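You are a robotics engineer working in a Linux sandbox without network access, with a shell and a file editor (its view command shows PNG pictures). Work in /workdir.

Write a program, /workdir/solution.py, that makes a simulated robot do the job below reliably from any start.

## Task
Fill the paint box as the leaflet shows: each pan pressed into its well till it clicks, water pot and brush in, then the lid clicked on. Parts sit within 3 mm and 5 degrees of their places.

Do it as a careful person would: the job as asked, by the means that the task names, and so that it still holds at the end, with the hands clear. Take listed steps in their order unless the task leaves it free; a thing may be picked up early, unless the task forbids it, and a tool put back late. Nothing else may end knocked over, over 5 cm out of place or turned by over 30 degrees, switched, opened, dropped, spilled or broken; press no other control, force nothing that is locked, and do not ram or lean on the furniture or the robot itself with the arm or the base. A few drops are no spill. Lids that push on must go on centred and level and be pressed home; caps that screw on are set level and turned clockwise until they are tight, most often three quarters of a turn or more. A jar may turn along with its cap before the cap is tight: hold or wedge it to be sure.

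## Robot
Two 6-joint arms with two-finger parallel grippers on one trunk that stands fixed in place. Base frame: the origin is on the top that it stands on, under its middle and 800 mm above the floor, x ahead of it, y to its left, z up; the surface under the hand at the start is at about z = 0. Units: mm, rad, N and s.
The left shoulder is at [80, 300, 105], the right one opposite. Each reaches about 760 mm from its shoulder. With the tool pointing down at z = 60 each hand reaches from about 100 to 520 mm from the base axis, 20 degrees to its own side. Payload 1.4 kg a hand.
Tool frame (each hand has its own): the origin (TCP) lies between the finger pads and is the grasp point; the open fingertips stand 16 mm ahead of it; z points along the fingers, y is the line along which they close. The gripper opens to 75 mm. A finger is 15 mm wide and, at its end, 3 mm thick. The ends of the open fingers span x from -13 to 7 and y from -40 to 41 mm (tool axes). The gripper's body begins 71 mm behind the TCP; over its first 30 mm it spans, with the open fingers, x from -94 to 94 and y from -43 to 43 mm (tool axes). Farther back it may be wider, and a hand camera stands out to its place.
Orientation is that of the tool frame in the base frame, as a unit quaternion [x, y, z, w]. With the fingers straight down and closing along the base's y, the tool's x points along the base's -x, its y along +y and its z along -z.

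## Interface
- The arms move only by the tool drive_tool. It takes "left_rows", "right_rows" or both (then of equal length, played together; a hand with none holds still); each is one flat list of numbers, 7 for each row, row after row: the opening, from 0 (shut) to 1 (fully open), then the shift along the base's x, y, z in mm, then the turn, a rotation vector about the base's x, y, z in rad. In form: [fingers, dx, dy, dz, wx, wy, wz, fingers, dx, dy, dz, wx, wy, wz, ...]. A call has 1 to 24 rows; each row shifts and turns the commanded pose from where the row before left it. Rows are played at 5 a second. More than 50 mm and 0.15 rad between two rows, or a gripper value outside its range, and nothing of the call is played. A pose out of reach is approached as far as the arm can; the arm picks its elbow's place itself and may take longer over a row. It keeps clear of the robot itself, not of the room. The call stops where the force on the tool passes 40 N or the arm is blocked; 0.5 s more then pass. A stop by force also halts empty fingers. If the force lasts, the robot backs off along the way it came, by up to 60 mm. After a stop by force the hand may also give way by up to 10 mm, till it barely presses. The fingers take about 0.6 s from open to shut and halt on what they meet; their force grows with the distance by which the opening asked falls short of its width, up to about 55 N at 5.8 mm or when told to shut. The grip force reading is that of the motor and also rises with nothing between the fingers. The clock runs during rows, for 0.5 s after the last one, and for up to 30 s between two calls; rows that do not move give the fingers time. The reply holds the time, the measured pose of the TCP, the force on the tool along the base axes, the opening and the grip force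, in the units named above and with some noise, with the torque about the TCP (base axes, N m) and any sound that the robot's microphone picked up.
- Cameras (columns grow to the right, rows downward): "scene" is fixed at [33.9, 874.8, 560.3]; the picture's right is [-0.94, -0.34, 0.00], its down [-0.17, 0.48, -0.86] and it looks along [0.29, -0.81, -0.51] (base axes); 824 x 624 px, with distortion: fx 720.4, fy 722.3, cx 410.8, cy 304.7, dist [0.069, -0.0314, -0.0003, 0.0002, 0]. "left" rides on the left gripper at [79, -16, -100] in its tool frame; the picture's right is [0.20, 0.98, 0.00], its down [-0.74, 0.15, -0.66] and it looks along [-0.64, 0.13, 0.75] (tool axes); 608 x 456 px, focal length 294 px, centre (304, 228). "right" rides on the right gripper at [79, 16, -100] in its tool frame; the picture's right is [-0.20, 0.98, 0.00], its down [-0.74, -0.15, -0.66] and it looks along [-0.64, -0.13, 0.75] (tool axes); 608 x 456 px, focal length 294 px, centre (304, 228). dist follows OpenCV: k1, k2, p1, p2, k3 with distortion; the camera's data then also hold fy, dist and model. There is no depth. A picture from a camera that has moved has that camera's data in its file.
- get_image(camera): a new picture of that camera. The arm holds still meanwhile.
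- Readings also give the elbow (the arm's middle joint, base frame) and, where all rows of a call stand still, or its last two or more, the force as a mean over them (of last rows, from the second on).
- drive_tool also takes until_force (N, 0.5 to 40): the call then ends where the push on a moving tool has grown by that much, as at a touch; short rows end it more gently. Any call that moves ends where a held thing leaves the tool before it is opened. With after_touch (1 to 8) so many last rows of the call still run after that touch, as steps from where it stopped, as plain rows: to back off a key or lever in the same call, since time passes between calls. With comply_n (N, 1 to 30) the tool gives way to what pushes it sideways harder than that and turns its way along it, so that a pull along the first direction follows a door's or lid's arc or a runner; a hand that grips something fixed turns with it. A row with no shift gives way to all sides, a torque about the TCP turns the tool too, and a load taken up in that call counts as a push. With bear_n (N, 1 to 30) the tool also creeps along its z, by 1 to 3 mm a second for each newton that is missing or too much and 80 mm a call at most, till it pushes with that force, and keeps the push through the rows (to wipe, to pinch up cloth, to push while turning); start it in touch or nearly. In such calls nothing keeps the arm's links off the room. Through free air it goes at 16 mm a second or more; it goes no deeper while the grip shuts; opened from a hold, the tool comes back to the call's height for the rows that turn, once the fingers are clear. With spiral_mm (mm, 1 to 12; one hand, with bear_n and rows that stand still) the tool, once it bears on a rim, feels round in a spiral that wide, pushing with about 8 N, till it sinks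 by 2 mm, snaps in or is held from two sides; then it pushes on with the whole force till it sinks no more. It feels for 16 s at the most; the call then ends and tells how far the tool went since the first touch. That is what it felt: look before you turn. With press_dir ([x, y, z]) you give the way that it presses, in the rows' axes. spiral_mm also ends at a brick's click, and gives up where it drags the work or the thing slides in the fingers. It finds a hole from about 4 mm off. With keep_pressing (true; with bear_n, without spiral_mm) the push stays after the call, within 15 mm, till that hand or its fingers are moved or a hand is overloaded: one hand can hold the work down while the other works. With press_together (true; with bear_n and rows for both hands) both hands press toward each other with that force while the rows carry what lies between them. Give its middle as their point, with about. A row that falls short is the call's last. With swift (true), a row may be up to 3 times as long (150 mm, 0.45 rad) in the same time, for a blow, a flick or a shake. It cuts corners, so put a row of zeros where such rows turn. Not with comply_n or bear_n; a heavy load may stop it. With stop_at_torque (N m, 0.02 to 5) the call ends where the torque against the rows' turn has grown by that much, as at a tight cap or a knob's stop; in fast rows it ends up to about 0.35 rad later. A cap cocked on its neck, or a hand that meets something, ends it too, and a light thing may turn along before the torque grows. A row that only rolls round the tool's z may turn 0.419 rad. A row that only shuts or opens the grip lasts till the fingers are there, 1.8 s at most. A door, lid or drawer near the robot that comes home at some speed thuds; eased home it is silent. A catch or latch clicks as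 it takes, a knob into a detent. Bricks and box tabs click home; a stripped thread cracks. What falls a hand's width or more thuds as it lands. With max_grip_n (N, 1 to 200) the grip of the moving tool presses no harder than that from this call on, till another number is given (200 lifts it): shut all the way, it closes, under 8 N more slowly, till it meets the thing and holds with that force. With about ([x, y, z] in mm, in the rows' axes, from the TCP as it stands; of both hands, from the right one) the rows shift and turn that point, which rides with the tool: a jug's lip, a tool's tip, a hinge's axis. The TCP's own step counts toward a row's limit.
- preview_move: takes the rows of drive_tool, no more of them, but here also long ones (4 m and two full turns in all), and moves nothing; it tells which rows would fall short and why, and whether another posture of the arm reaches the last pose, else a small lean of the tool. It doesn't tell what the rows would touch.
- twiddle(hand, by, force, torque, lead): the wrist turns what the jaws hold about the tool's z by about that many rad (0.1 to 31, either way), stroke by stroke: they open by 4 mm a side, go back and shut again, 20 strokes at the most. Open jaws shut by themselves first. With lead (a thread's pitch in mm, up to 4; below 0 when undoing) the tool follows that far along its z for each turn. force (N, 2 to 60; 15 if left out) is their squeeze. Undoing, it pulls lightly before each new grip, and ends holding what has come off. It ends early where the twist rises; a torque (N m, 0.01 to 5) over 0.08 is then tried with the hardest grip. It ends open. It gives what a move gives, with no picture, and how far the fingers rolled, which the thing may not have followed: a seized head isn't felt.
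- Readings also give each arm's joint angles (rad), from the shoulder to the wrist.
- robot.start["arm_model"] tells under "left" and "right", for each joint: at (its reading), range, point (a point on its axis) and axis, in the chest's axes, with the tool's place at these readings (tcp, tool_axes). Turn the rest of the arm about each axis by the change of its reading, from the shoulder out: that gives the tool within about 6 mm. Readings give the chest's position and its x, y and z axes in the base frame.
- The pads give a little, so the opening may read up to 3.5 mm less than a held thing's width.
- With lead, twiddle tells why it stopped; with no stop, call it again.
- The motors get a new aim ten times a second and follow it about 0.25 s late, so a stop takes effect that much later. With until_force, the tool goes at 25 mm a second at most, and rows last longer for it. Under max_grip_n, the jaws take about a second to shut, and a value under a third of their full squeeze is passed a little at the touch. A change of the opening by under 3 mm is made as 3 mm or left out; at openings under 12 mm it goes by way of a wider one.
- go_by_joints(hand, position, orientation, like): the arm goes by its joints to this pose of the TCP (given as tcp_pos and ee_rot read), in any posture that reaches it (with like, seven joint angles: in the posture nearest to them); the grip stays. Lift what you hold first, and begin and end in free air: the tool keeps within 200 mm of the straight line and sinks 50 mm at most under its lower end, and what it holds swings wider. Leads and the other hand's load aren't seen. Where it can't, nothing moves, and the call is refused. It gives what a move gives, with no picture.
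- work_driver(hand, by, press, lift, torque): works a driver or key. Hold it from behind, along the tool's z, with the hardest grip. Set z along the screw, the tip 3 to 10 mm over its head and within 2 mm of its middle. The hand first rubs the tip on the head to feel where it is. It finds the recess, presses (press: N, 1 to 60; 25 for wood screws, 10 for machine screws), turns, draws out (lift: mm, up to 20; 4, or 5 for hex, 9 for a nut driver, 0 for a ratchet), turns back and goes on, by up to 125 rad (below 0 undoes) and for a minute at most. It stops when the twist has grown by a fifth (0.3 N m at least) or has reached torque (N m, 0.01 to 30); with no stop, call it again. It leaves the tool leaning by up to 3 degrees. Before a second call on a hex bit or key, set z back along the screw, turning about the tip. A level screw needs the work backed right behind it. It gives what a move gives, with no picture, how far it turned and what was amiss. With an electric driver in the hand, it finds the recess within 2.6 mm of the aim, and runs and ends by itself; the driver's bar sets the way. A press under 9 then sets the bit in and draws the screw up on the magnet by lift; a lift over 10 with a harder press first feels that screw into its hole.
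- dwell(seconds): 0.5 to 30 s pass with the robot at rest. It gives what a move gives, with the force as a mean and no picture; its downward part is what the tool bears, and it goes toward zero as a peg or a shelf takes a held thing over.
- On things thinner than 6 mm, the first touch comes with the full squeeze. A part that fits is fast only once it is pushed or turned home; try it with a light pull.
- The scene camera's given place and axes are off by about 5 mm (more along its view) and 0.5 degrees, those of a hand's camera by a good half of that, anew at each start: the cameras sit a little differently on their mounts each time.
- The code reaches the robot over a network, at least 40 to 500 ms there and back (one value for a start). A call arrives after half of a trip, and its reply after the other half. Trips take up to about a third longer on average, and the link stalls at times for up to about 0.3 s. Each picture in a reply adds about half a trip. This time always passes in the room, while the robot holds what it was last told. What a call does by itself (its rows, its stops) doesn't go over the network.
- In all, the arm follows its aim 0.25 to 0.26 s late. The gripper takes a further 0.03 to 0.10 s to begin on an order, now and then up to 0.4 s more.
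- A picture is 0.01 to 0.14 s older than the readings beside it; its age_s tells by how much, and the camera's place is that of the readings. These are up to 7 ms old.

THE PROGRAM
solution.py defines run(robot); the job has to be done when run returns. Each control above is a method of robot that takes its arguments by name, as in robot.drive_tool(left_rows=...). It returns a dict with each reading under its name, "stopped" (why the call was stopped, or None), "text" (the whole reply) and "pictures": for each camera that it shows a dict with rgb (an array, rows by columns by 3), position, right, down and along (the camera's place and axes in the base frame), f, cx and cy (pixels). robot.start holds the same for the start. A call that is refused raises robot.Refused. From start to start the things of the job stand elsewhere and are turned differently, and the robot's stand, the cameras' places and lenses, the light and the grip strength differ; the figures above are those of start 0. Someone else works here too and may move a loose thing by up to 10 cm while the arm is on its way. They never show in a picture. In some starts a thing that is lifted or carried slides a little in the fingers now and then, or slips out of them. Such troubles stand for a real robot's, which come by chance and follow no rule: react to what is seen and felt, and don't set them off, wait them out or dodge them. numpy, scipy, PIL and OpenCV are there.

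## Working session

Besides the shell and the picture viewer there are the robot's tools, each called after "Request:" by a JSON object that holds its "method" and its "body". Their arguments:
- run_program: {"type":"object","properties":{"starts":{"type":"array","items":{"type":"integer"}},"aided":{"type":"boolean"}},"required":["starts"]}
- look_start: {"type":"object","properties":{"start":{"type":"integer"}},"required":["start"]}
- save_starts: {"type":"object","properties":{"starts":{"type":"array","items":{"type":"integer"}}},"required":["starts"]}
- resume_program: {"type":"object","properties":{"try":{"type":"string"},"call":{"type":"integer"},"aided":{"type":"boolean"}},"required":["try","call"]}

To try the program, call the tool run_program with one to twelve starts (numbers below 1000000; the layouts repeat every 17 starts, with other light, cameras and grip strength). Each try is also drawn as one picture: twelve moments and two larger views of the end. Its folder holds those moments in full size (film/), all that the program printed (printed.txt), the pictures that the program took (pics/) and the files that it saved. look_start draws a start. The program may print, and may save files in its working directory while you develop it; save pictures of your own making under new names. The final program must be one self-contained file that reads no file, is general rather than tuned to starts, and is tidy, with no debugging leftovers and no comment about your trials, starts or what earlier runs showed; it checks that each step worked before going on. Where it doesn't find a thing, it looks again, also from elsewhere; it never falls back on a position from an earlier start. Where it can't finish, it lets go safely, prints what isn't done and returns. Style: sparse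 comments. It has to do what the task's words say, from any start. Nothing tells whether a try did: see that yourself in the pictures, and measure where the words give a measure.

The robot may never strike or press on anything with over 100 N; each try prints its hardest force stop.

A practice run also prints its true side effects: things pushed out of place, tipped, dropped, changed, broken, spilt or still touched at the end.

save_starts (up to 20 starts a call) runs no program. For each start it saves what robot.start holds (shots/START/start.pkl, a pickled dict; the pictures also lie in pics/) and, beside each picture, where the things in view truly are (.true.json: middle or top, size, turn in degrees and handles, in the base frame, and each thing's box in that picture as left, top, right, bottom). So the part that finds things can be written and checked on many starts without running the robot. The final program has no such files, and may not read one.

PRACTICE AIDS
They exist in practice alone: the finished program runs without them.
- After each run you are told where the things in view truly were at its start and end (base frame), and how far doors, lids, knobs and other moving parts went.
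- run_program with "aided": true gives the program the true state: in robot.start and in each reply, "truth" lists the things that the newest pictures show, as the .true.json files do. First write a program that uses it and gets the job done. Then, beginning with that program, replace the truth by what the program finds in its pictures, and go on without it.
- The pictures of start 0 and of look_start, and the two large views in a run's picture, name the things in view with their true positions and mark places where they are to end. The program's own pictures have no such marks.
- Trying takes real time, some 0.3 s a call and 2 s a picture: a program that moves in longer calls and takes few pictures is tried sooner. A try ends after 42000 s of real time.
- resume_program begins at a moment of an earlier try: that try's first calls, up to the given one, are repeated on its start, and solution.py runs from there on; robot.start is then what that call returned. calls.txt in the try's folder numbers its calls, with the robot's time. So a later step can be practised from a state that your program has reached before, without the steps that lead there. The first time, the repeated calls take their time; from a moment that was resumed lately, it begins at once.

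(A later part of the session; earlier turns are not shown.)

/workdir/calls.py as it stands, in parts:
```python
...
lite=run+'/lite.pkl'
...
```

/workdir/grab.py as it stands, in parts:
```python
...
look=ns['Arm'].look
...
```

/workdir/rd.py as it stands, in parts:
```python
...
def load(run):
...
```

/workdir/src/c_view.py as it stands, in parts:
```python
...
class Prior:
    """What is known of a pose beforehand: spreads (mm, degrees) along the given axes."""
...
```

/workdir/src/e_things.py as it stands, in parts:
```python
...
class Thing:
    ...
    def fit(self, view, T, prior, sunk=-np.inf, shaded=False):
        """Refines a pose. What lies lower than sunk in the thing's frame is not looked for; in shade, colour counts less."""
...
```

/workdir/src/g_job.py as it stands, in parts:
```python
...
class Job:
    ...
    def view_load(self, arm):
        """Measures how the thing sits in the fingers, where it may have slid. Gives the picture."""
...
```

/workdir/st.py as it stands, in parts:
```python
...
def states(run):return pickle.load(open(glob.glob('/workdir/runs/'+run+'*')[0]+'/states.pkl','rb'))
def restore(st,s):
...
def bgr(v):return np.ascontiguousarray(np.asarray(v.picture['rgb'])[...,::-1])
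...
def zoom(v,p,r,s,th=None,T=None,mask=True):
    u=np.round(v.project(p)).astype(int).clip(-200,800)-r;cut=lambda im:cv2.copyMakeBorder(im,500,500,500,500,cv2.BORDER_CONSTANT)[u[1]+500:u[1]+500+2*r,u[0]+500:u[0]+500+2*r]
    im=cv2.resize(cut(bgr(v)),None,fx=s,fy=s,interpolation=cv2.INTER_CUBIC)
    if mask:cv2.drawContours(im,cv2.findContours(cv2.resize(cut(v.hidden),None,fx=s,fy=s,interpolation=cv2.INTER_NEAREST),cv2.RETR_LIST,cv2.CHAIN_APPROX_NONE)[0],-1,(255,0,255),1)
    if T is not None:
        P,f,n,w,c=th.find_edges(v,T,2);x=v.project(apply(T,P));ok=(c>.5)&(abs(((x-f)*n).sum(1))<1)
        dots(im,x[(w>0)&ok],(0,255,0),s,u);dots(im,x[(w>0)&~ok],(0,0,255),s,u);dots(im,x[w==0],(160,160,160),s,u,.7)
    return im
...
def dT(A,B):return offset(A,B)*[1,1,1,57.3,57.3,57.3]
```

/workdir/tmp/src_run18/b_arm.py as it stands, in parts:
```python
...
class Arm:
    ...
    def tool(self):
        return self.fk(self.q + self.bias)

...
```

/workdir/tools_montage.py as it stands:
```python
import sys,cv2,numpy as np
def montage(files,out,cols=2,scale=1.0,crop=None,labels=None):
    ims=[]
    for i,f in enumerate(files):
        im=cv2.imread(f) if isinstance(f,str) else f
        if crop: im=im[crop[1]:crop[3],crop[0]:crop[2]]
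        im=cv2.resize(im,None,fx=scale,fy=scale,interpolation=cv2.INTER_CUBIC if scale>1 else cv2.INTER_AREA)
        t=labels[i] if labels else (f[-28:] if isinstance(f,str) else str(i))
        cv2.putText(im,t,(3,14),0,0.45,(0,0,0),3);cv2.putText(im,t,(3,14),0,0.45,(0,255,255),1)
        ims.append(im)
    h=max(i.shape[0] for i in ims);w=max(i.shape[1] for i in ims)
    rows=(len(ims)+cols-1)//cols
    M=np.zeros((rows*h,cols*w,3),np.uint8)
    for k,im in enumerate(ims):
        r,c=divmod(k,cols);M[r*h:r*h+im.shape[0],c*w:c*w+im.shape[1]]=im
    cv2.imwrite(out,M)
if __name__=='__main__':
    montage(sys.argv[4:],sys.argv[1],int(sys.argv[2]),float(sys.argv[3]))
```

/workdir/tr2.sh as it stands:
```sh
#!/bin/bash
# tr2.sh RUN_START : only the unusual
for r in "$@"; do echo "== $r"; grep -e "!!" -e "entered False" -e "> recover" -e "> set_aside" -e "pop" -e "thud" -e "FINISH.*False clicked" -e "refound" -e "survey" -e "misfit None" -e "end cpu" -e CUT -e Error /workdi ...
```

Request:
{"method": "run_program", "body": {"starts": [72,73,74,77,69,76,70,83], "aided": true}}

```text
start 72: the program ran to its end; ended at 826 s after 420 calls; force stops 0; side effects: none; picture: runs/020_start72/film.png
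truly, at the start (base frame, mm): little water pot middle [215.0, 228.0, 23.0], turned 83.0 degrees; short mop brush middle [410.0, 50.0, 23.0], turned 54.0 degrees; yellow paint pan middle [344.0, 289.0, 17.0], turned -26.0 degrees; orange paint pan middle [294.0, 199.0, 17.0], turned 159.0 degrees; red paint pan middle [409.0, 388.0, 8.0], turned 122.0 degrees; pink paint pan middle [342.0, 410.0, 8.0], turned -4.0 degrees; purple paint pan middle [210.0, 339.0, 17.0], turned 42.0 degrees; blue paint pan middle [391.0, 278.0, 17.0], turned -157.0 degrees; green paint pan middle [348.0, 206.0, 17.0], turned -42.0 degrees; brown paint pan middle [471.0, 431.0, 8.0], turned -130.0 degrees; paint box lid middle [317.0, -191.0, 37.0], turned 131.0 degrees; paint dish middle [550.0, -340.0, 11.0], turned 90.0 degrees; paint dish middle [560.0, -245.0, 11.0], turned 90.0 degrees; paint box leaflet middle [625.0, 247.0, 133.0], turned -88.0 degrees; blunt pencil middle [364.0, -490.0, 3.0], turned 95.0 degrees; paint dish middle [550.0, -150.0, 11.0], turned 90.0 degrees
truly, at the end (base frame, mm): little water pot middle [298.0, -24.0, 36.0], turned 112.0 degrees; short mop brush middle [237.0, 51.0, 28.0], turned -180.0 degrees; yellow paint pan middle [318.0, 130.0, 30.0], turned -90.0 degrees; orange paint pan middle [317.0, 92.0, 30.0], turned 90.0 degrees; red paint pan middle [318.0, 54.0, 30.0], turned -89.0 degrees; pink paint pan middle [318.0, 16.0, 30.0], turned -90.0 degrees; purple paint pan middle [269.0, 130.0, 30.0], turned -90.0 degrees; blue paint pan middle [269.0, 92.0, 30.0], turned 91.0 degrees; green paint pan middle [269.0, 54.0, 30.0], turned -90.0 degrees; brown paint pan middle [269.0, 16.0, 30.0], turned 91.0 degrees; paint box lid middle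 [285.0, 50.0, 50.0], turned -90.0 degrees; rinsing jar middle [270.0, -570.0, 50.0], turned 90.0 degrees; blunt pencil middle [364.0, -490.0, 3.0], turned 95.0 degrees; blunt pencil middle [392.0, -500.0, 3.0], turned 91.0 degrees; blunt pencil middle [420.0, -510.0, 3.0], turned 87.0 degrees; sharpener button middle [548.0, -490.0, 119.0], slid to -0.0 (shut 0.0, open 4.0)
truly, parts that move: hair dryer switch turns from -12 (shut) to 12 (open) degrees: -12 at the start, -12 to -12 on the way, -12 at the end; sharpener button slides from 0 (shut) to 4 (open) mm: -0 at the start, -0 to -0 on the way, -0 at the end
blue pan: it does not go in
The paint box is filled and shut.

start 73: the program ran to its end; ended at 1183 s after 489 calls; force stops 0; side effects: none; picture: runs/020_start73/film.png
truly, at the start (base frame, mm): little water pot middle [290.0, 53.0, 23.0], turned -115.0 degrees; short mop brush middle [410.0, -150.0, 23.0], turned 58.0 degrees; yellow paint pan middle [468.0, 235.0, 8.0], turned -176.0 degrees; orange paint pan middle [262.0, -12.0, 17.0], turned 61.0 degrees; red paint pan middle [395.0, 129.0, 17.0], turned 55.0 degrees; pink paint pan middle [345.0, 3.0, 17.0], turned -90.0 degrees; purple paint pan middle [223.0, 96.0, 17.0], turned 6.0 degrees; blue paint pan middle [402.0, 214.0, 8.0], turned -173.0 degrees; green paint pan middle [353.0, 237.0, 8.0], turned -105.0 degrees; brown paint pan middle [473.0, 131.0, 14.0], turned 91.0 degrees; paint box lid middle [363.0, -349.0, 37.0], turned -170.0 degrees; hair dryer switch middle [518.0, 412.0, 51.0], turned to -12.0 degrees (shut -12.0, open 12.0); dish of linseed oil middle [540.0, -230.0, 11.0], turned 90.0 degrees; paint box board middle [335.0, -150.0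, 11.0], turned -90.0 degrees; paint dish middle [550.0, -350.0, 11.0], turned 90.0 degrees; hair dryer middle [533.0, 368.0, 36.0], turned -90.0 degrees
truly, at the end (base frame, mm): little water pot middle [298.0, -225.0, 36.0], turned 90.0 degrees; short mop brush middle [238.0, -150.0, 28.0], turned -4.0 degrees; yellow paint pan middle [318.0, -70.0, 30.0], turned -90.0 degrees; orange paint pan middle [318.0, -108.0, 30.0], turned 90.0 degrees; red paint pan middle [318.0, -146.0, 30.0], turned 90.0 degrees; pink paint pan middle [318.0, -184.0, 30.0], turned -90.0 degrees; purple paint pan middle [269.0, -70.0, 30.0], turned 89.0 degrees; blue paint pan middle [269.0, -108.0, 30.0], turned -89.0 degrees; green paint pan middle [269.0, -146.0, 30.0], turned -91.0 degrees; brown paint pan middle [269.0, -184.0, 30.0], turned 90.0 degrees; paint box lid middle [285.0, -150.0, 50.0], turned 90.0 degrees; hair dryer switch middle [518.0, 412.0, 51.0], turned to -12.0 degrees (shut -12.0, open 12.0); staple gun lever middle [275.0, 677.0, 137.0], turned to -0.0 degrees (shut 0.0, open 22.0); staple gun middle [290.0, 680.0, 53.0], turned -170.0 degrees; porcelain paint box middle [285.0, -150.0, 19.0], turned -90.0 degrees; paint dish middle [550.0, -350.0, 11.0], turned 90.0 degrees
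truly, parts that move: hair dryer switch turns from -12 (shut) to 12 (open) degrees: -12 at the start, -12 to -12 on the way, -12 at the end; staple gun lever turns from 0 (shut) to 22 (open) degrees: -0 at the start, -0 to -0 on the way, -0 at the end
The paint box is filled and shut.

start 74: the program ran to its end; ended at 1041 s after 440 calls; force stops 0; side effects: none; picture: runs/020_start74/film.png
truly, at the start (base frame, mm): little water pot middle [296.0, 206.0, 23.0], turned 177.0 degrees; short mop brush middle [410.0, 50.0, 23.0], turned 55.0 degrees; yellow paint pan middle [456.0, 447.0, 8.0], turned -172.0 degrees; orange paint pan middle [284.0, 357.0, 15.0], turned -34.0 degrees; red paint pan middle [475.0, 262.0, 14.0], turned 29.0 degrees; pink paint pan middle [333.0, 454.0, 8.0], turned -75.0 degrees; purple paint pan middle [231.0, 235.0, 17.0], turned -88.0 degrees; blue paint pan middle [361.0, 365.0, 12.0], turned 180.0 degrees; green paint pan middle [345.0, 259.0, 17.0], turned -90.0 degrees; brown paint pan middle [417.0, 374.0, 8.0], turned -84.0 degrees; paint box lid middle [301.0, -229.0, 36.0], turned -158.0 degrees; paint dish middle [550.0, -340.0, 11.0], turned 90.0 degrees; paint dish middle [560.0, -245.0, 11.0], turned 90.0 degrees; paint box leaflet middle [610.0, 249.0, 133.0], turned -88.0 degrees; blunt pencil middle [364.0, -490.0, 3.0], turned 95.0 degrees; paint dish middle [550.0, -150.0, 11.0], turned 90.0 degrees
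truly, at the end (base frame, mm): little water pot middle [297.0, -24.0, 36.0], turned 24.0 degrees; short mop brush middle [236.0, 50.0, 29.0], turned -180.0 degrees; yellow paint pan middle [316.0, 130.0, 30.0], turned 90.0 degrees; orange paint pan middle [316.0, 92.0, 30.0], turned 90.0 degrees; red paint pan middle [317.0, 54.0, 30.0], turned -90.0 degrees; pink paint pan middle [317.0, 16.0, 30.0], turned 90.0 degrees; purple paint pan middle [267.0, 130.0, 30.0], turned 91.0 degrees; blue paint pan middle [267.0, 92.0, 30.0], turned -89.0 degrees; green paint pan middle [268.0, 54.0, 30.0], turned 90.0 degrees; brown paint pan middle [268.0, 16.0, 30.0], turned 90.0 degrees; paint box lid middle [284.0, 50.0, 50.0], turned -90.0 degrees; rinsing jar middle [270.0, -570.0, 50.0], turned 90.0 degrees; blunt pencil middle [364.0, -490.0, 3.0], turned 95.0 degrees; blunt pencil middle [392.0, -500.0, 3.0], turned 91.0 degrees; blunt pencil middle [420.0, -510.0, 3.0], turned 87.0 degrees; sharpener button middle [548.0, -490.0, 119.0], slid to -0.0 (shut 0.0, open 4.0)
truly, parts that move: hair dryer switch turns from -12 (shut) to 12 (open) degrees: -12 at the start, -12 to -12 on the way, -12 at the end; sharpener button slides from 0 (shut) to 4 (open) mm: -0 at the start, -0 to -0 on the way, -0 at the end
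orange pan: it is not where it was
The paint box is filled and shut.

start 77: the program ran to its end; ended at 1090 s after 481 calls; force stops 0; side effects: none; picture: runs/020_start77/film.png
truly, at the start (base frame, mm): little water pot middle [220.0, 103.0, 23.0], turned -90.0 degrees; short mop brush middle [360.0, -50.0, 23.0], turned 56.0 degrees; yellow paint pan middle [310.0, 149.0, 17.0], turned -103.0 degrees; orange paint pan middle [134.0, 253.0, 11.0], turned -14.0 degrees; red paint pan middle [309.0, 307.0, 8.0], turned 142.0 degrees; pink paint pan middle [273.0, 202.0, 17.0], turned 47.0 degrees; purple paint pan middle [146.0, 88.0, 14.0], turned 76.0 degrees; blue paint pan middle [426.0, 145.0, 12.0], turned -6.0 degrees; green paint pan middle [424.0, 201.0, 14.0], turned 94.0 degrees; brown paint pan middle [376.0, 329.0, 8.0], turned 9.0 degrees; paint box lid middle [281.0, -242.0, 37.0], turned 174.0 degrees; paint dish middle [500.0, -250.0, 11.0], turned 90.0 degrees; paint dish middle [510.0, -345.0, 11.0], turned 90.0 degrees; paint dish middle [500.0, -440.0, 11.0], turned 90.0 degrees; paint box leaflet middle [569.0, 150.0, 133.0], turned -94.0 degrees; dish of linseed oil middle [490.0, -130.0, 11.0], turned 90.0 degrees
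truly, at the end (base frame, mm): little water pot middle [249.0, -125.0, 36.0], turned 36.0 degrees; short mop brush middle [188.0, -48.0, 28.0], turned -2.0 degrees; yellow paint pan middle [268.0, 31.0, 30.0], turned 89.0 degrees; orange paint pan middle [120.0, 322.0, 11.0], turned -11.0 degrees; red paint pan middle [269.0, -45.0, 30.0], turned 91.0 degrees; pink paint pan middle [269.0, -83.0, 30.0], turned 90.0 degrees; purple paint pan middle [219.0, 31.0, 30.0], turned -90.0 degrees; blue paint pan middle [219.0, -7.0, 30.0], turned -89.0 degrees; green paint pan middle [219.0, -45.0, 30.0], turned -90.0 degrees; brown paint pan middle [220.0, -83.0, 30.0], turned -89.0 degrees; paint box lid middle [281.0, -242.0, 37.0], turned 173.0 degrees; hair dryer switch middle [468.0, 512.0, 51.0], turned to -12.0 degrees (shut -12.0, open 12.0); blunt pencil middle [314.0, -590.0, 3.0], turned 95.0 degrees; blunt pencil middle [342.0, -600.0, 3.0], turned 91.0 degrees; blunt pencil middle [370.0, -610.0, 3.0], turned 87.0 degrees; hair dryer middle [483.0, 468.0, 36.0], turned -90.0 degrees
truly, parts that move: hair dryer switch turns from -12 (shut) to 12 (open) degrees: -12 at the start, -12 to -12 on the way, -12 at the end; sharpener button slides from 0 (shut) to 4 (open) mm: -0 at the start, -0 to -0 on the way, -0 at the end; shavings tray slides from 0 (shut) to 55 (open) mm: 0 at the start, 0 to 0 on the way, 0 at the end; staple gun lever turns from 0 (shut) to 22 (open) degrees: -0 at the start, -0 to -0 on the way, -0 at the end
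yellow pan: the left hand cannot reach
orange pan: there is no way to take the orange pan
orange pan: there is no way to take the orange pan
orange pan: there is no way to take the orange pan
orange pan: there is no way to take the orange pan
orange pan: there is no way to take the orange pan
orange pan: there is no way to take the orange pan
orange pan: there is no way to take the orange pan
orange pan: there is no way to take the orange pan
orange pan: there is no way to take the orange pan
orange pan: there is no way to take the orange pan
orange pan: there is no way to take the orange pan
orange pan: there is no way to take the orange pan
orange pan: there is no way to take the orange pan
orange pan: there is no way to take the orange pan
orange pan: there is no way to take the orange pan
orange pan: there is no way to take the orange pan
orange pan: there is no way to take the orange pan
orange pan: there is no way to take the orange pan
orange pan: there is no way to take the orange pan
orange pan: there is no way to take the orange pan
orange pan: there is no way to take the orange pan
orange pan: there is no way to take the orange pan
orange pan: there is no way to take the orange pan
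orange pan: there is no way to take the orange pan
orange pan: there is no way to take the orange pan
orange pan: there is no way to take the orange pan
orange pan: there is no way to take the orange pan
orange pan: there is no way to take the orange pan
orange pan: there is no way to take the orange pan
orange pan: there is no way to take the orange pan
Not done: orange pan, lid

start 69: the program ran to its end; ended at 894 s after 422 calls; force stops 0; side effects: none; picture: runs/020_start69/film.png
truly, at the start (base frame, mm): little water pot middle [240.0, 220.0, 23.0], turned 118.0 degrees; short mop brush middle [410.0, -50.0, 23.0], turned 55.0 degrees; yellow paint pan middle [380.0, 155.0, 17.0], turned 16.0 degrees; orange paint pan middle [207.0, 162.0, 17.0], turned -57.0 degrees; red paint pan middle [378.0, 289.0, 8.0], turned 39.0 degrees; pink paint pan middle [336.0, 154.0, 17.0], turned -7.0 degrees; purple paint pan middle [270.0, 159.0, 17.0], turned -90.0 degrees; blue paint pan middle [437.0, 255.0, 16.0], turned -157.0 degrees; green paint pan middle [423.0, 349.0, 8.0], turned -144.0 degrees; brown paint pan middle [469.0, 156.0, 16.0], turned 45.0 degrees; paint box lid middle [324.0, -327.0, 37.0], turned -166.0 degrees; paint dish middle [550.0, -250.0, 11.0], turned 90.0 degrees; paint dish middle [560.0, -345.0, 11.0], turned 90.0 degrees; paint dish middle [550.0, -440.0, 11.0], turned 90.0 degrees; dish of linseed oil middle [540.0, -130.0, 11.0], turned 90.0 degrees; paint box leaflet middle [620.0, 155.0, 133.0], turned -92.0 degrees
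truly, at the end (base frame, mm): little water pot middle [299.0, -123.0, 36.0], turned -97.0 degrees; short mop brush middle [238.0, -49.0, 28.0], turned -4.0 degrees; yellow paint pan middle [318.0, 31.0, 30.0], turned -90.0 degrees; orange paint pan middle [318.0, -7.0, 30.0], turned -90.0 degrees; red paint pan middle [318.0, -45.0, 30.0], turned 91.0 degrees; pink paint pan middle [318.0, -83.0, 30.0], turned 91.0 degrees; purple paint pan middle [269.0, 31.0, 30.0], turned -90.0 degrees; brown paint pan middle [269.0, -83.0, 30.0], turned 91.0 degrees; paint box lid middle [285.0, -49.0, 50.0], turned -90.0 degrees; blunt pencil middle [364.0, -590.0, 3.0], turned 95.0 degrees; blunt pencil middle [392.0, -600.0, 3.0], turned 91.0 degrees; rinsing jar middle [270.0, -670.0, 50.0], turned 90.0 degrees; hair dryer switch middle [518.0, 512.0, 51.0], turned to -12.0 degrees (shut -12.0, open 12.0); blunt pencil middle [420.0, -610.0, 3.0], turned 87.0 degrees; paint dish middle [550.0, -440.0, 11.0], turned 90.0 degrees; paint dish middle [560.0, -345.0, 11.0], turned 90.0 degrees
truly, parts that move: hair dryer switch turns from -12 (shut) to 12 (open) degrees: -12 at the start, -12 to -12 on the way, -12 at the end; sharpener button slides from 0 (shut) to 4 (open) mm: -0 at the start, -0 to -0 on the way, -0 at the end; staple gun lever turns from 0 (shut) to 22 (open) degrees: -0 at the start, -0 to -0 on the way, -0 at the end
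The paint box is filled and shut.

start 76: the program ran to its end; ended at 1149 s after 511 calls; force stops 0; side effects: none; picture: runs/020_start76/film.png
truly, at the start (base frame, mm): little water pot middle [222.0, 41.0, 23.0], turned -40.0 degrees; short mop brush middle [410.0, -150.0, 23.0], turned 56.0 degrees; yellow paint pan middle [480.0, 99.0, 8.0], turned 0.0 degrees; orange paint pan middle [198.0, 123.0, 15.0], turned -113.0 degrees; red paint pan middle [333.0, 230.0, 8.0], turned 84.0 degrees; pink paint pan middle [339.0, 143.0, 17.0], turned -21.0 degrees; purple paint pan middle [291.0, 141.0, 17.0], turned 85.0 degrees; blue paint pan middle [422.0, 198.0, 8.0], turned -134.0 degrees; green paint pan middle [406.0, 131.0, 17.0], turned -89.0 degrees; brown paint pan middle [394.0, 80.0, 17.0], turned 52.0 degrees; paint box lid middle [324.0, -400.0, 37.0], turned 171.0 degrees; dish of linseed oil middle [540.0, -230.0, 11.0], turned 90.0 degrees; paint box board middle [335.0, -150.0, 11.0], turned -90.0 degrees; paint dish middle [550.0, -350.0, 11.0], turned 90.0 degrees; hair dryer middle [533.0, 368.0, 36.0], turned -90.0 degrees; porcelain paint box middle [285.0, -150.0, 19.0], turned -90.0 degrees
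truly, at the end (base frame, mm): little water pot middle [298.0, -226.0, 36.0], turned 173.0 degrees; short mop brush middle [239.0, -149.0, 29.0], turned 180.0 degrees; yellow paint pan middle [318.0, -70.0, 30.0], turned -90.0 degrees; orange paint pan middle [318.0, -108.0, 30.0], turned -89.0 degrees; red paint pan middle [318.0, -146.0, 30.0], turned 90.0 degrees; pink paint pan middle [318.0, -184.0, 30.0], turned -90.0 degrees; purple paint pan middle [269.0, -70.0, 30.0], turned 90.0 degrees; blue paint pan middle [269.0, -108.0, 30.0], turned -91.0 degrees; green paint pan middle [269.0, -146.0, 30.0], turned -90.0 degrees; brown paint pan middle [269.0, -184.0, 30.0], turned 90.0 degrees; paint box lid middle [285.0, -150.0, 50.0], turned 90.0 degrees; hair dryer switch middle [518.0, 412.0, 51.0], turned to -12.0 degrees (shut -12.0, open 12.0); staple gun lever middle [275.0, 677.0, 137.0], turned to -0.0 degrees (shut 0.0, open 22.0); staple gun middle [290.0, 680.0, 53.0], turned -170.0 degrees; porcelain paint box middle [285.0, -150.0, 19.0], turned -90.0 degrees; hair dryer middle [533.0, 368.0, 36.0], turned -90.0 degrees
truly, parts that move: hair dryer switch turns from -12 (shut) to 12 (open) degrees: -12 at the start, -12 to -12 on the way, -12 at the end; staple gun lever turns from 0 (shut) to 22 (open) degrees: -0 at the start, -0 to -0 on the way, -0 at the end
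The paint box is filled and shut.

start 70: the program ran to its end; ended at 967 s after 461 calls; force stops 0; side effects: none; picture: runs/020_start70/film.png
truly, at the start (base frame, mm): little water pot middle [238.0, 165.0, 23.0], turned 74.0 degrees; yellow paint pan middle [319.0, 262.0, 17.0], turned -32.0 degrees; orange paint pan middle [213.0, 285.0, 17.0], turned -25.0 degrees; red paint pan middle [331.0, 198.0, 17.0], turned 28.0 degrees; pink paint pan middle [417.0, 355.0, 8.0], turned 91.0 degrees; purple paint pan middle [224.0, 227.0, 17.0], turned 82.0 degrees; blue paint pan middle [294.0, 373.0, 8.0], turned -53.0 degrees; green paint pan middle [365.0, 287.0, 17.0], turned 2.0 degrees; brown paint pan middle [422.0, 242.0, 15.0], turned 84.0 degrees; paint box lid middle [276.0, -283.0, 37.0], turned 166.0 degrees; paint dish middle [510.0, -295.0, 11.0], turned 90.0 degrees; paint dish middle [500.0, -200.0, 11.0], turned 90.0 degrees; paint dish middle [500.0, -390.0, 11.0], turned 90.0 degrees; paint box leaflet middle [566.0, 198.0, 133.0], turned -88.0 degrees; gesso tub middle [610.0, -360.0, 30.0], turned -90.0 degrees; varnish tub middle [615.0, -240.0, 30.0], turned -90.0 degrees
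truly, at the end (base frame, mm): little water pot middle [248.0, -75.0, 36.0], turned 129.0 degrees; short mop brush middle [188.0, -1.0, 29.0], turned -180.0 degrees; red paint pan middle [268.0, 4.0, 30.0], turned -89.0 degrees; pink paint pan middle [268.0, -34.0, 30.0], turned -89.0 degrees; purple paint pan middle [219.0, 80.0, 30.0], turned -90.0 degrees; paint box lid middle [235.0, 0.0, 50.0], turned -90.0 degrees; blunt pencil middle [314.0, -540.0, 3.0], turned 95.0 degrees; blunt pencil middle [342.0, -550.0, 3.0], turned 91.0 degrees; blunt pencil middle [370.0, -560.0, 3.0], turned 87.0 degrees; sharpener button middle [498.0, -540.0, 119.0], slid to -0.0 (shut 0.0, open 4.0); rinsing jar middle [220.0, -620.0, 50.0], turned 90.0 degrees; paint dish middle [500.0, -390.0, 11.0], turned 90.0 degrees; pencil sharpener middle [530.0, -540.0, 58.0], turned -90.0 degrees; shavings tray middle [516.0, -540.0, 22.0], slid to 0.0 (shut 0.0, open 55.0); paint dish middle [510.0, -295.0, 11.0], turned 90.0 degrees; hair dryer middle [483.0, 518.0, 36.0], turned -90.0 degrees
truly, parts that move: hair dryer switch turns from -12 (shut) to 12 (open) degrees: -12 at the start, -12 to -12 on the way, -12 at the end; sharpener button slides from 0 (shut) to 4 (open) mm: -0 at the start, -0 to -0 on the way, -0 at the end; shavings tray slides from 0 (shut) to 55 (open) mm: 0 at the start, 0 to 0 on the way, 0 at the end
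orange pan: the left hand was stopped: out of reach
The paint box is filled and shut.

start 83: the program ran to its end; ended at 927 s after 469 calls; force stops 0; side effects: none; picture: runs/020_start83/film.png
truly, at the start (base frame, mm): little water pot middle [291.0, 188.0, 23.0], turned 74.0 degrees; short mop brush middle [410.0, -50.0, 23.0], turned 63.0 degrees; yellow paint pan middle [365.0, 311.0, 8.0], turned 22.0 degrees; orange paint pan middle [191.0, 125.0, 8.0], turned 180.0 degrees; red paint pan middle [371.0, 236.0, 17.0], turned -179.0 degrees; pink paint pan middle [407.0, 174.0, 17.0], turned 180.0 degrees; purple paint pan middle [295.0, 245.0, 17.0], turned -107.0 degrees; blue paint pan middle [472.0, 146.0, 14.0], turned 87.0 degrees; green paint pan middle [475.0, 266.0, 11.0], turned 40.0 degrees; brown paint pan middle [420.0, 103.0, 17.0], turned -90.0 degrees; paint box lid middle [371.0, -327.0, 37.0], turned -31.0 degrees; paint dish middle [550.0, -250.0, 11.0], turned 90.0 degrees; paint dish middle [560.0, -345.0, 11.0], turned 90.0 degrees; paint dish middle [550.0, -440.0, 11.0], turned 90.0 degrees; dish of linseed oil middle [540.0, -130.0, 11.0], turned 90.0 degrees; paint box leaflet middle [617.0, 149.0, 133.0], turned -88.0 degrees
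truly, at the end (base frame, mm): little water pot middle [299.0, -125.0, 36.0], turned -82.0 degrees; short mop brush middle [238.0, -49.0, 28.0], turned -4.0 degrees; yellow paint pan middle [318.0, 31.0, 30.0], turned -89.0 degrees; orange paint pan middle [318.0, -7.0, 30.0], turned 91.0 degrees; red paint pan middle [318.0, -45.0, 30.0], turned 91.0 degrees; pink paint pan middle [319.0, -83.0, 30.0], turned 91.0 degrees; purple paint pan middle [269.0, 31.0, 30.0], turned 91.0 degrees; blue paint pan middle [269.0, -7.0, 30.0], turned -90.0 degrees; green paint pan middle [269.0, -45.0, 30.0], turned -91.0 degrees; brown paint pan middle [269.0, -83.0, 30.0], turned -89.0 degrees; paint box lid middle [285.0, -49.0, 50.0], turned 91.0 degrees; blunt pencil middle [364.0, -590.0, 3.0], turned 95.0 degrees; blunt pencil middle [392.0, -600.0, 3.0], turned 91.0 degrees; hair dryer switch middle [518.0, 512.0, 51.0], turned to -12.0 degrees (shut -12.0, open 12.0); rinsing jar middle [270.0, -670.0, 50.0], turned 90.0 degrees; blunt pencil middle [420.0, -610.0, 3.0], turned 87.0 degrees
truly, parts that move: hair dryer switch turns from -12 (shut) to 12 (open) degrees: -12 at the start, -12 to -12 on the way, -12 at the end; sharpener button slides from 0 (shut) to 4 (open) mm: -0 at the start, -0 to -0 on the way, -0 at the end; staple gun lever turns from 0 (shut) to 22 (open) degrees: -0 at the start, -0 to -0 on the way, -0 at the end; shavings tray slides from 0 (shut) to 55 (open) mm: 0 at the start, 0 to 0 on the way, 0 at the end
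The paint box is filled and shut.
```

```bash
cd /workdir && sed -n '/\] box /,/FINISH red pan/p' runs/020_start77/trace.txt | grep -v "   box \[" | cut -c1-190 | head -60; python calls.py 020_start77 left orange 0 0 >/dev/null; python - <<'E'
import pickle
L=pickle.load(open('/workdir/runs/020_start77/lite.pkl','rb'));last=None
for n,(c,k,r) in enumerate(L):
    t=[t for t in r.get('truth') or [] if t['name'].startswith('orange')]
    if t and (t[0]['centre'],t[0]['yaw'])!=last:
        last=(t[0]['centre'],t[0]['yaw']);print(n,c,last,r.get('left_tcp_pos'),r.get('time'))
E
```

```text
[42 85s] box [246.7 -42.   28. ] h3 l0 board [295. -35.   0.] h2 l0 [(array([-37.4,  11.5,  -4.5,  24.7,  20. , -19.5]), array([-0.7,  1.1, -0.7]), array([101.9, 100.9,  97.1], dtype=float32
[42 85s]   yellow pan [311.5 163.8  16.2] h80 l0 [0.75] true [310.0, 149.0, 17.0] h-103.0 l0
[42 85s]   orange pan [ 327.7 -272.6   19.4] h46 l45 [0.4, 0.35, 0.32] true [134.0, 253.0, 11.0] h-14.0 l90
[42 85s]   red pan [304.4 324.4   4.9] h145 l0 [0.85] true [309.0, 307.0, 8.0] h142.0 l0
[42 85s]   pink pan [271.6 213.8  18.5] h51 l0 [0.63, 0.94] true [273.0, 202.0, 17.0] h47.0 l0
[42 85s]   purple pan [150.   92.1  12.6] h79 l22 [0.82] true [146.0, 88.0, 14.0] h76.0 l22
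[42 85s]   blue pan [429.6 163.9   7.9] h-5 l35 [0.37, 0.9] true [426.0, 145.0, 12.0] h-6.0 l35
[42 85s]   green pan [426.  221.3   7. ] h97 l23 [0.93] true [424.0, 201.0, 14.0] h94.0 l24
[42 85s]   brown pan [367.3 348.4   8.4] h10 l0 [0.24, 0.25, 0.65] true [376.0, 329.0, 8.0] h9.0 l0
[42 85s]   water pot [223.8 115.   17. ] h-1 l0 [0.76] true [220.0, 103.0, 23.0] h-90.0 l0
[42 85s]   brush [372.1 -39.4  19.8] h3 l0 [0.83] true [360.0, -50.0, 23.0] h56.0 l90
[42 85s]   lid [ 298.4 -228.5   29.1] h82 l4 [0.51, 0.29, 0.23] true [281.0, -242.0, 37.0] h174.0 l0
[44 107s]   notice [('[311.1 162.3  17. ] h80 l0', 0.87, 61)]
[44 107s] FOUND yellow pan [311.1 162.3  17. ] h80 l0 0.87 true [310.0, 149.0, 17.0] h-103.0 l0
[44 107s] plan left g 15 w 32 pitch 0 picklean 0 seat 0.1s
[46 113s]   notice [('[312.3 162.8  16. ] h80 l0', 0.94, 77)]
[52 123s]  picked gap 31.9 hold-nominal [-0.7  0.  -2.   0.   0.   0. ]
[52 123s]  > insert
[55 133s]   hold [  3.4   0.5  -1.1  -0.  -31.2   0.2] 0.98 [274.2  46.4  65.3] h-90 l21 true [270.0, 37.0, 62.0] h91.0 l13
[55 133s]   !! enter the left hand cannot reach
[55 133s]   !! insert the left hand cannot reach
[55 133s]  > recover
[57 136s]  > set_aside
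[59 142s]   at [-85.2 146.7  -5.5 -17.8  -8.   -1.8] true [190.0, 181.0, 21.0] h91.0 l14
[62 146s]  let go true [191.0, 184.0, 17.0] h90.0 l0
[64 150s]   notice [('[192.1 191.5  18.3] h94 l0', 0.93, 78)]
[64 150s] FOUND yellow pan [192.1 191.5  18.3] h94 l0 0.93 true [191.0, 184.0, 17.0] h90.0 l0
[64 150s] plan left g 75 w 32 pitch 0 picklean 0 seat 0.1s
[66 154s]   notice [('[191.2 190.5  18.9] h93 l0', 0.93, 76)]
[71 163s]  picked gap 31.9 hold-nominal [ 0.   0.  -0.3  0.   0.   0. ]
[71 163s]  > insert
[73 166s]   hold [ 0.1  0.4  0.5  0.  -0.2 -0.3] 0.92 [276.4  37.2  64.2] h93 l14 true [270.0, 29.0, 64.0] h89.0 l13
[75 168s]   hold [-0. -0.  0.  0. -0.  0.] 0.89 [276.3  37.7  46.3] h93 l14 true [270.0, 29.0, 47.0] h89.0 l13
[78 178s]   entered True [0] [-0.1  0.1  0.7 -0.1  0.3 -0.4] true [268.0, 30.0, 31.0] h89.0 l1
[81 182s]    * ['heard: snap'] None [[-4.6, 4.8, 17.5], [0.8, -0.5, 0.1]]
[82 183s]   press True 3 true [268.0, 30.0, 30.0] h89.0 l0
[82 183s]   at [ 0.1  0.1 -0.3  0.2  0.4 -0.4] true [268.0, 30.0, 30.0] h89.0 l0
[85 188s]  let go true [268.0, 30.0, 30.0] h89.0 l0
[87 190s]   misfit [ 1.3  0.2  2.4 -2.4  0.9  0.4] true [268.0, 30.0, 30.0] h89.0 l0
[87 190s] FINISH yellow pan True clicked True cpu 30
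[90 197s]   notice [('[129.5 261.8  12.5] h-127 l89', 0.78, 48)]
[90 197s] FOUND orange pan [129.5 261.8  12.5] h-127 l89 0.78 true [134.0, 253.0, 11.0] h-14.0 l90
[90 197s] plan left g 86 w 32 pitch 132 picklean 43 put [348.5 105.8  21. ] h-135 l106 6.4s
[92 208s]   notice [('[111.7 328.4  14.9] h152 l88', 0.88, 48)]
[92 208s]   !! plan there is no way to take the orange pan
[92 208s]  > recover
[96 223s]   notice [('[109.6 329.2  14.4] h145 l88', 0.84, 39)]
[96 223s] FOUND orange pan [109.6 329.2  14.4] h145 l88 0.84 true [120.0, 322.0, 11.0] h-11.0 l90
[96 223s]   !! plan there is no way to take the orange pan
[96 223s]  > recover
[100 235s]   notice [('[109.4 328.9  14. ] h149 l88', 0.84, 39)]
[100 235s] FOUND orange pan [109.4 328.9  14. ] h149 l88 0.84 true [120.0, 322.0, 11.0] h-11.0 l90
[100 235s]   !! plan there is no way to take the orange pan
[100 235s]  > recover
[104 247s]   notice [('[109.5 329.   14.3] h155 l88', 0.83, 38)]
[104 247s] FOUND orange pan [109.5 329.   14.3] h155 l88 0.83 true [120.0, 322.0, 11.0] h-11.0 l90
[104 247s]   !! plan there is no way to take the orange pan
[104 247s]  > recover
[108 259s]   notice [('[109.9 328.6  14.2] h148 l88', 0.84, 38)]
[108 259s] FOUND orange pan [109.9 328.6  14.2] h148 l88 0.84 true [120.0, 322.0, 11.0] h-11.0 l90
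0 start ([134.0, 253.0, 11.0], -14.0) [397.5, 294.6, 121.8] 0.0
91 drive_tool ([120.0, 322.0, 11.0], -11.0) [148.3, 251.1, 38.1] 207.6
```

```bash
cd /workdir && ./tr2.sh 020_start{72,73,74,69,76,70,83}; sed -n '/FOUND blue pan/,/> recover/p' runs/020_start72/trace.txt | cut -c1-170 | head -30
```

```text
== 020_start72
[203 410s]   entered False [2] [-1.  -0.5  4.5  0.1 -0.5  0. ] true [268.0, 92.0, 35.0] h90.0 l5
[212 428s]   entered False [2, 3] [ 0.  -0.5  4.5  0.2 -0.7 -0.1] true [268.0, 92.0, 35.0] h90.0 l5
[221 445s]   entered False [2, 3, 3] [ 1.  -1.   4.5  0.1 -0.7 -0.1] true [269.0, 92.0, 35.0] h90.0 l5
[221 445s]   !! insert it does not go in
[221 445s]  > recover
[223 447s]  > set_aside
[420 826s] end cpu 57 pics 89
== 020_start73
[132 343s]    * ['heard: pop'] None [[3.4, 0.4, 1.0], [-3.7, -1.8, -1.0]]
[489 1182s] end cpu 74 pics 99
== 020_start74
[84 224s]  > recover
[440 1041s] end cpu 67 pics 92
== 020_start69
[422 894s] end cpu 80 pics 90
== 020_start76
[511 1149s] end cpu 87 pics 103
== 020_start70
[71 168s]  > recover
[461 967s] end cpu 63 pics 95
== 020_start83
[173 349s]   entered False [1] [-0.2  0.2  2.   0.  -0.4 -0. ] true [269.0, 31.0, 32.0] h90.0 l1
[469 927s] end cpu 85 pics 97
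[185 374s] FOUND blue pan [399.1 279.1  12.9] h24 l0 0.9 true [391.0, 278.0, 17.0] h-157.0 l0
[185 374s] plan left g 15 w 32 pitch 0 picklean 0 seat 0.0s
[187 377s]   notice [('[399.6 280.4  12.6] h24 l0', 0.9, 71)]
[193 387s]  picked gap 32.0 hold-nominal [-0.8  0.  -1.7  0.   0.   0. ]
[193 387s]  > insert
[195 392s]   hold [ 0.8  0.3 -0.4  0.   0.2  0.1] 0.79 [277.1  91.5  63. ] h-89 l14 true [267.0, 93.0, 65.0] h91.0 l14
[195 392s]    box [-1.   0.4  1.1  0.1  0.  -0.3] (207, 0.84)
[198 396s]   hold [ 2.   0.1 -2.5  0.   5.3 -0.1] 0.97 [279.2  94.9  49.7] h-88 l19 true [269.0, 94.0, 49.0] h91.0 l14
[198 396s]    box [ 0.6  1.3  1.   0.1 -0.   0.1] (173, 0.8)
[203 410s]   entered False [2] [-1.  -0.5  4.5  0.1 -0.5  0. ] true [268.0, 92.0, 35.0] h90.0 l5
[206 414s]   hold [-0.3 -0.1  0.4 -0.   0.1 -0.1] 0.96 [274.3  92.   63.3] h-90 l14 true [266.0, 92.0, 63.0] h90.0 l10
[206 414s]    box [-1.7  0.5  0.5  0.2  0.1 -0.3] (230, 0.91)
[209 417s]   hold [ 0.3  0.1 -0.4 -0.   0.1  0. ] 0.98 [273.7  94.4  45.8] h-90 l14 true [265.0, 94.0, 45.0] h90.0 l10
[209 417s]    box [-0.6  0.5  0.2  0.2  0.  -0.1] (196, 0.86)
[212 428s]   entered False [2, 3] [ 0.  -0.5  4.5  0.2 -0.7 -0.1] true [268.0, 92.0, 35.0] h90.0 l5
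[215 432s]   hold [-0.4 -0.   0.6  0.  -0.1 -0. ] 0.98 [273.5  92.1  62.3] h-90 l14 true [265.0, 92.0, 62.0] h90.0 l10
[215 432s]    box [-0.7  0.4  0.3  0.2  0.  -0.1] (229, 0.9)
[218 435s]   hold [ 0.2  0.  -0.4 -0.   0.   0.1] 0.98 [273.9  95.9  43.3] h-90 l15 true [264.0, 95.0, 43.0] h90.0 l10
[218 435s]    box [ 0.4  0.6  0.3  0.1 -0.   0. ] (187, 0.84)
[221 445s]   entered False [2, 3, 3] [ 1.  -1.   4.5  0.1 -0.7 -0.1] true [269.0, 92.0, 35.0] h90.0 l5
[221 445s]   !! insert it does not go in
[221 445s]  > recover
[230 462s] FOUND blue pan [455.   25.6  15.8] h91 l0 0.7 true [443.0, 24.0, 17.0] h89.0 l0
[230 462s] plan left g 104 w 22 pitch 12 picklean 12 seat 0.5s
[232 466s]   notice [('[455.8  26.4  14.7] h90 l0', 0.66, 54)]
[237 475s]  picked gap 21.0 hold-nominal [-0.3 -0.   0.5  0.   0.   0. ]
[237 475s]  > insert
[239 479s]   hold [ 0.3  0.9  0.6 -0.1  0.2  0.9] 0.9 [272.1  92.3  59.7] h90 l14 true [262.0, 94.0, 63.0] h91.0 l13
[239 479s]    box [-1.3 -2.  -0.5  0.1  0.2  0.1] (347, 0.98)
[242 482s]   hold [ 0.5 -0.1 -1.1  0.1 -0.2 -0.2] 0.86 [272.4  88.7  44.2] h92 l14 true [262.0, 91.0, 47.0] h92.0 l14
```

```bash
cd /workdir && (python grab.py 020_start77 100 & python grab.py 020_start72 205; wait) | tail -2; cat > t43.py <<'E'
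from st import *
ims=[]
for run,n in (('020_start77',55),('020_start72',195),('020_start72',198)):
    st,S=states(run);j,b,a,v=restore(st,S[n]);th=a.load;tool=a.tool;T=tool@a.hold
    s=th.fit(v,T,Prior(T,(1.5,.6,1.2),(.7,.4,1.5),tool[:3,:3]),th.faint,True);print(n,round(s.mark,2),round(s.edges),dT(T,s.T))
    ims.append(zoom(v,s.T[:3,3],70,3,th,s.T))
    a.slack=.4;a.width=a.gap;j.view_load(a);T2=a.tool@a.hold;v=a.look();s=th.fit(v,T2,Prior(T2,.1,.1),th.faint,True);print('  ->',round(s.mark,2),round(s.edges),dT(T,T2))
    ims.append(zoom(v,T[:3,3],70,3,th,T2))
st,S=states('020_start77');im=cv2.resize(bgr(restore(st,S[96])[3]),(560,420));im2=cv2.resize(bgr(restore(st,S[92])[3]),(560,420))
cv2.imwrite('tmp/a.png',np.vstack([np.hstack(ims[0::2]+[im]),np.hstack(ims[1::2]+[im2])]))
E
python t43.py
```

```text
orange pan: there is no way to take the orange pan
30 states
55 0.32 20 [ 0.4 -0.1 -0.2 -0.   0.  -0.2]
  -> 0.98 40 [  0.1   3.1   1.8 -30.8  -1.5  -4.2]
195 0.79 47 [ 0.2  0.7  0.5  0.2  0.  -0.1]
  -> 0.79 47 [ 0.2  0.7  0.5  0.2  0.  -0.1]
198 0.75 44 [ 0.   0.1  0.1  0.2 -0.   0.1]
  -> 0.97 57 [-0.2  1.4  2.8  5.2  0.   0.7]
```

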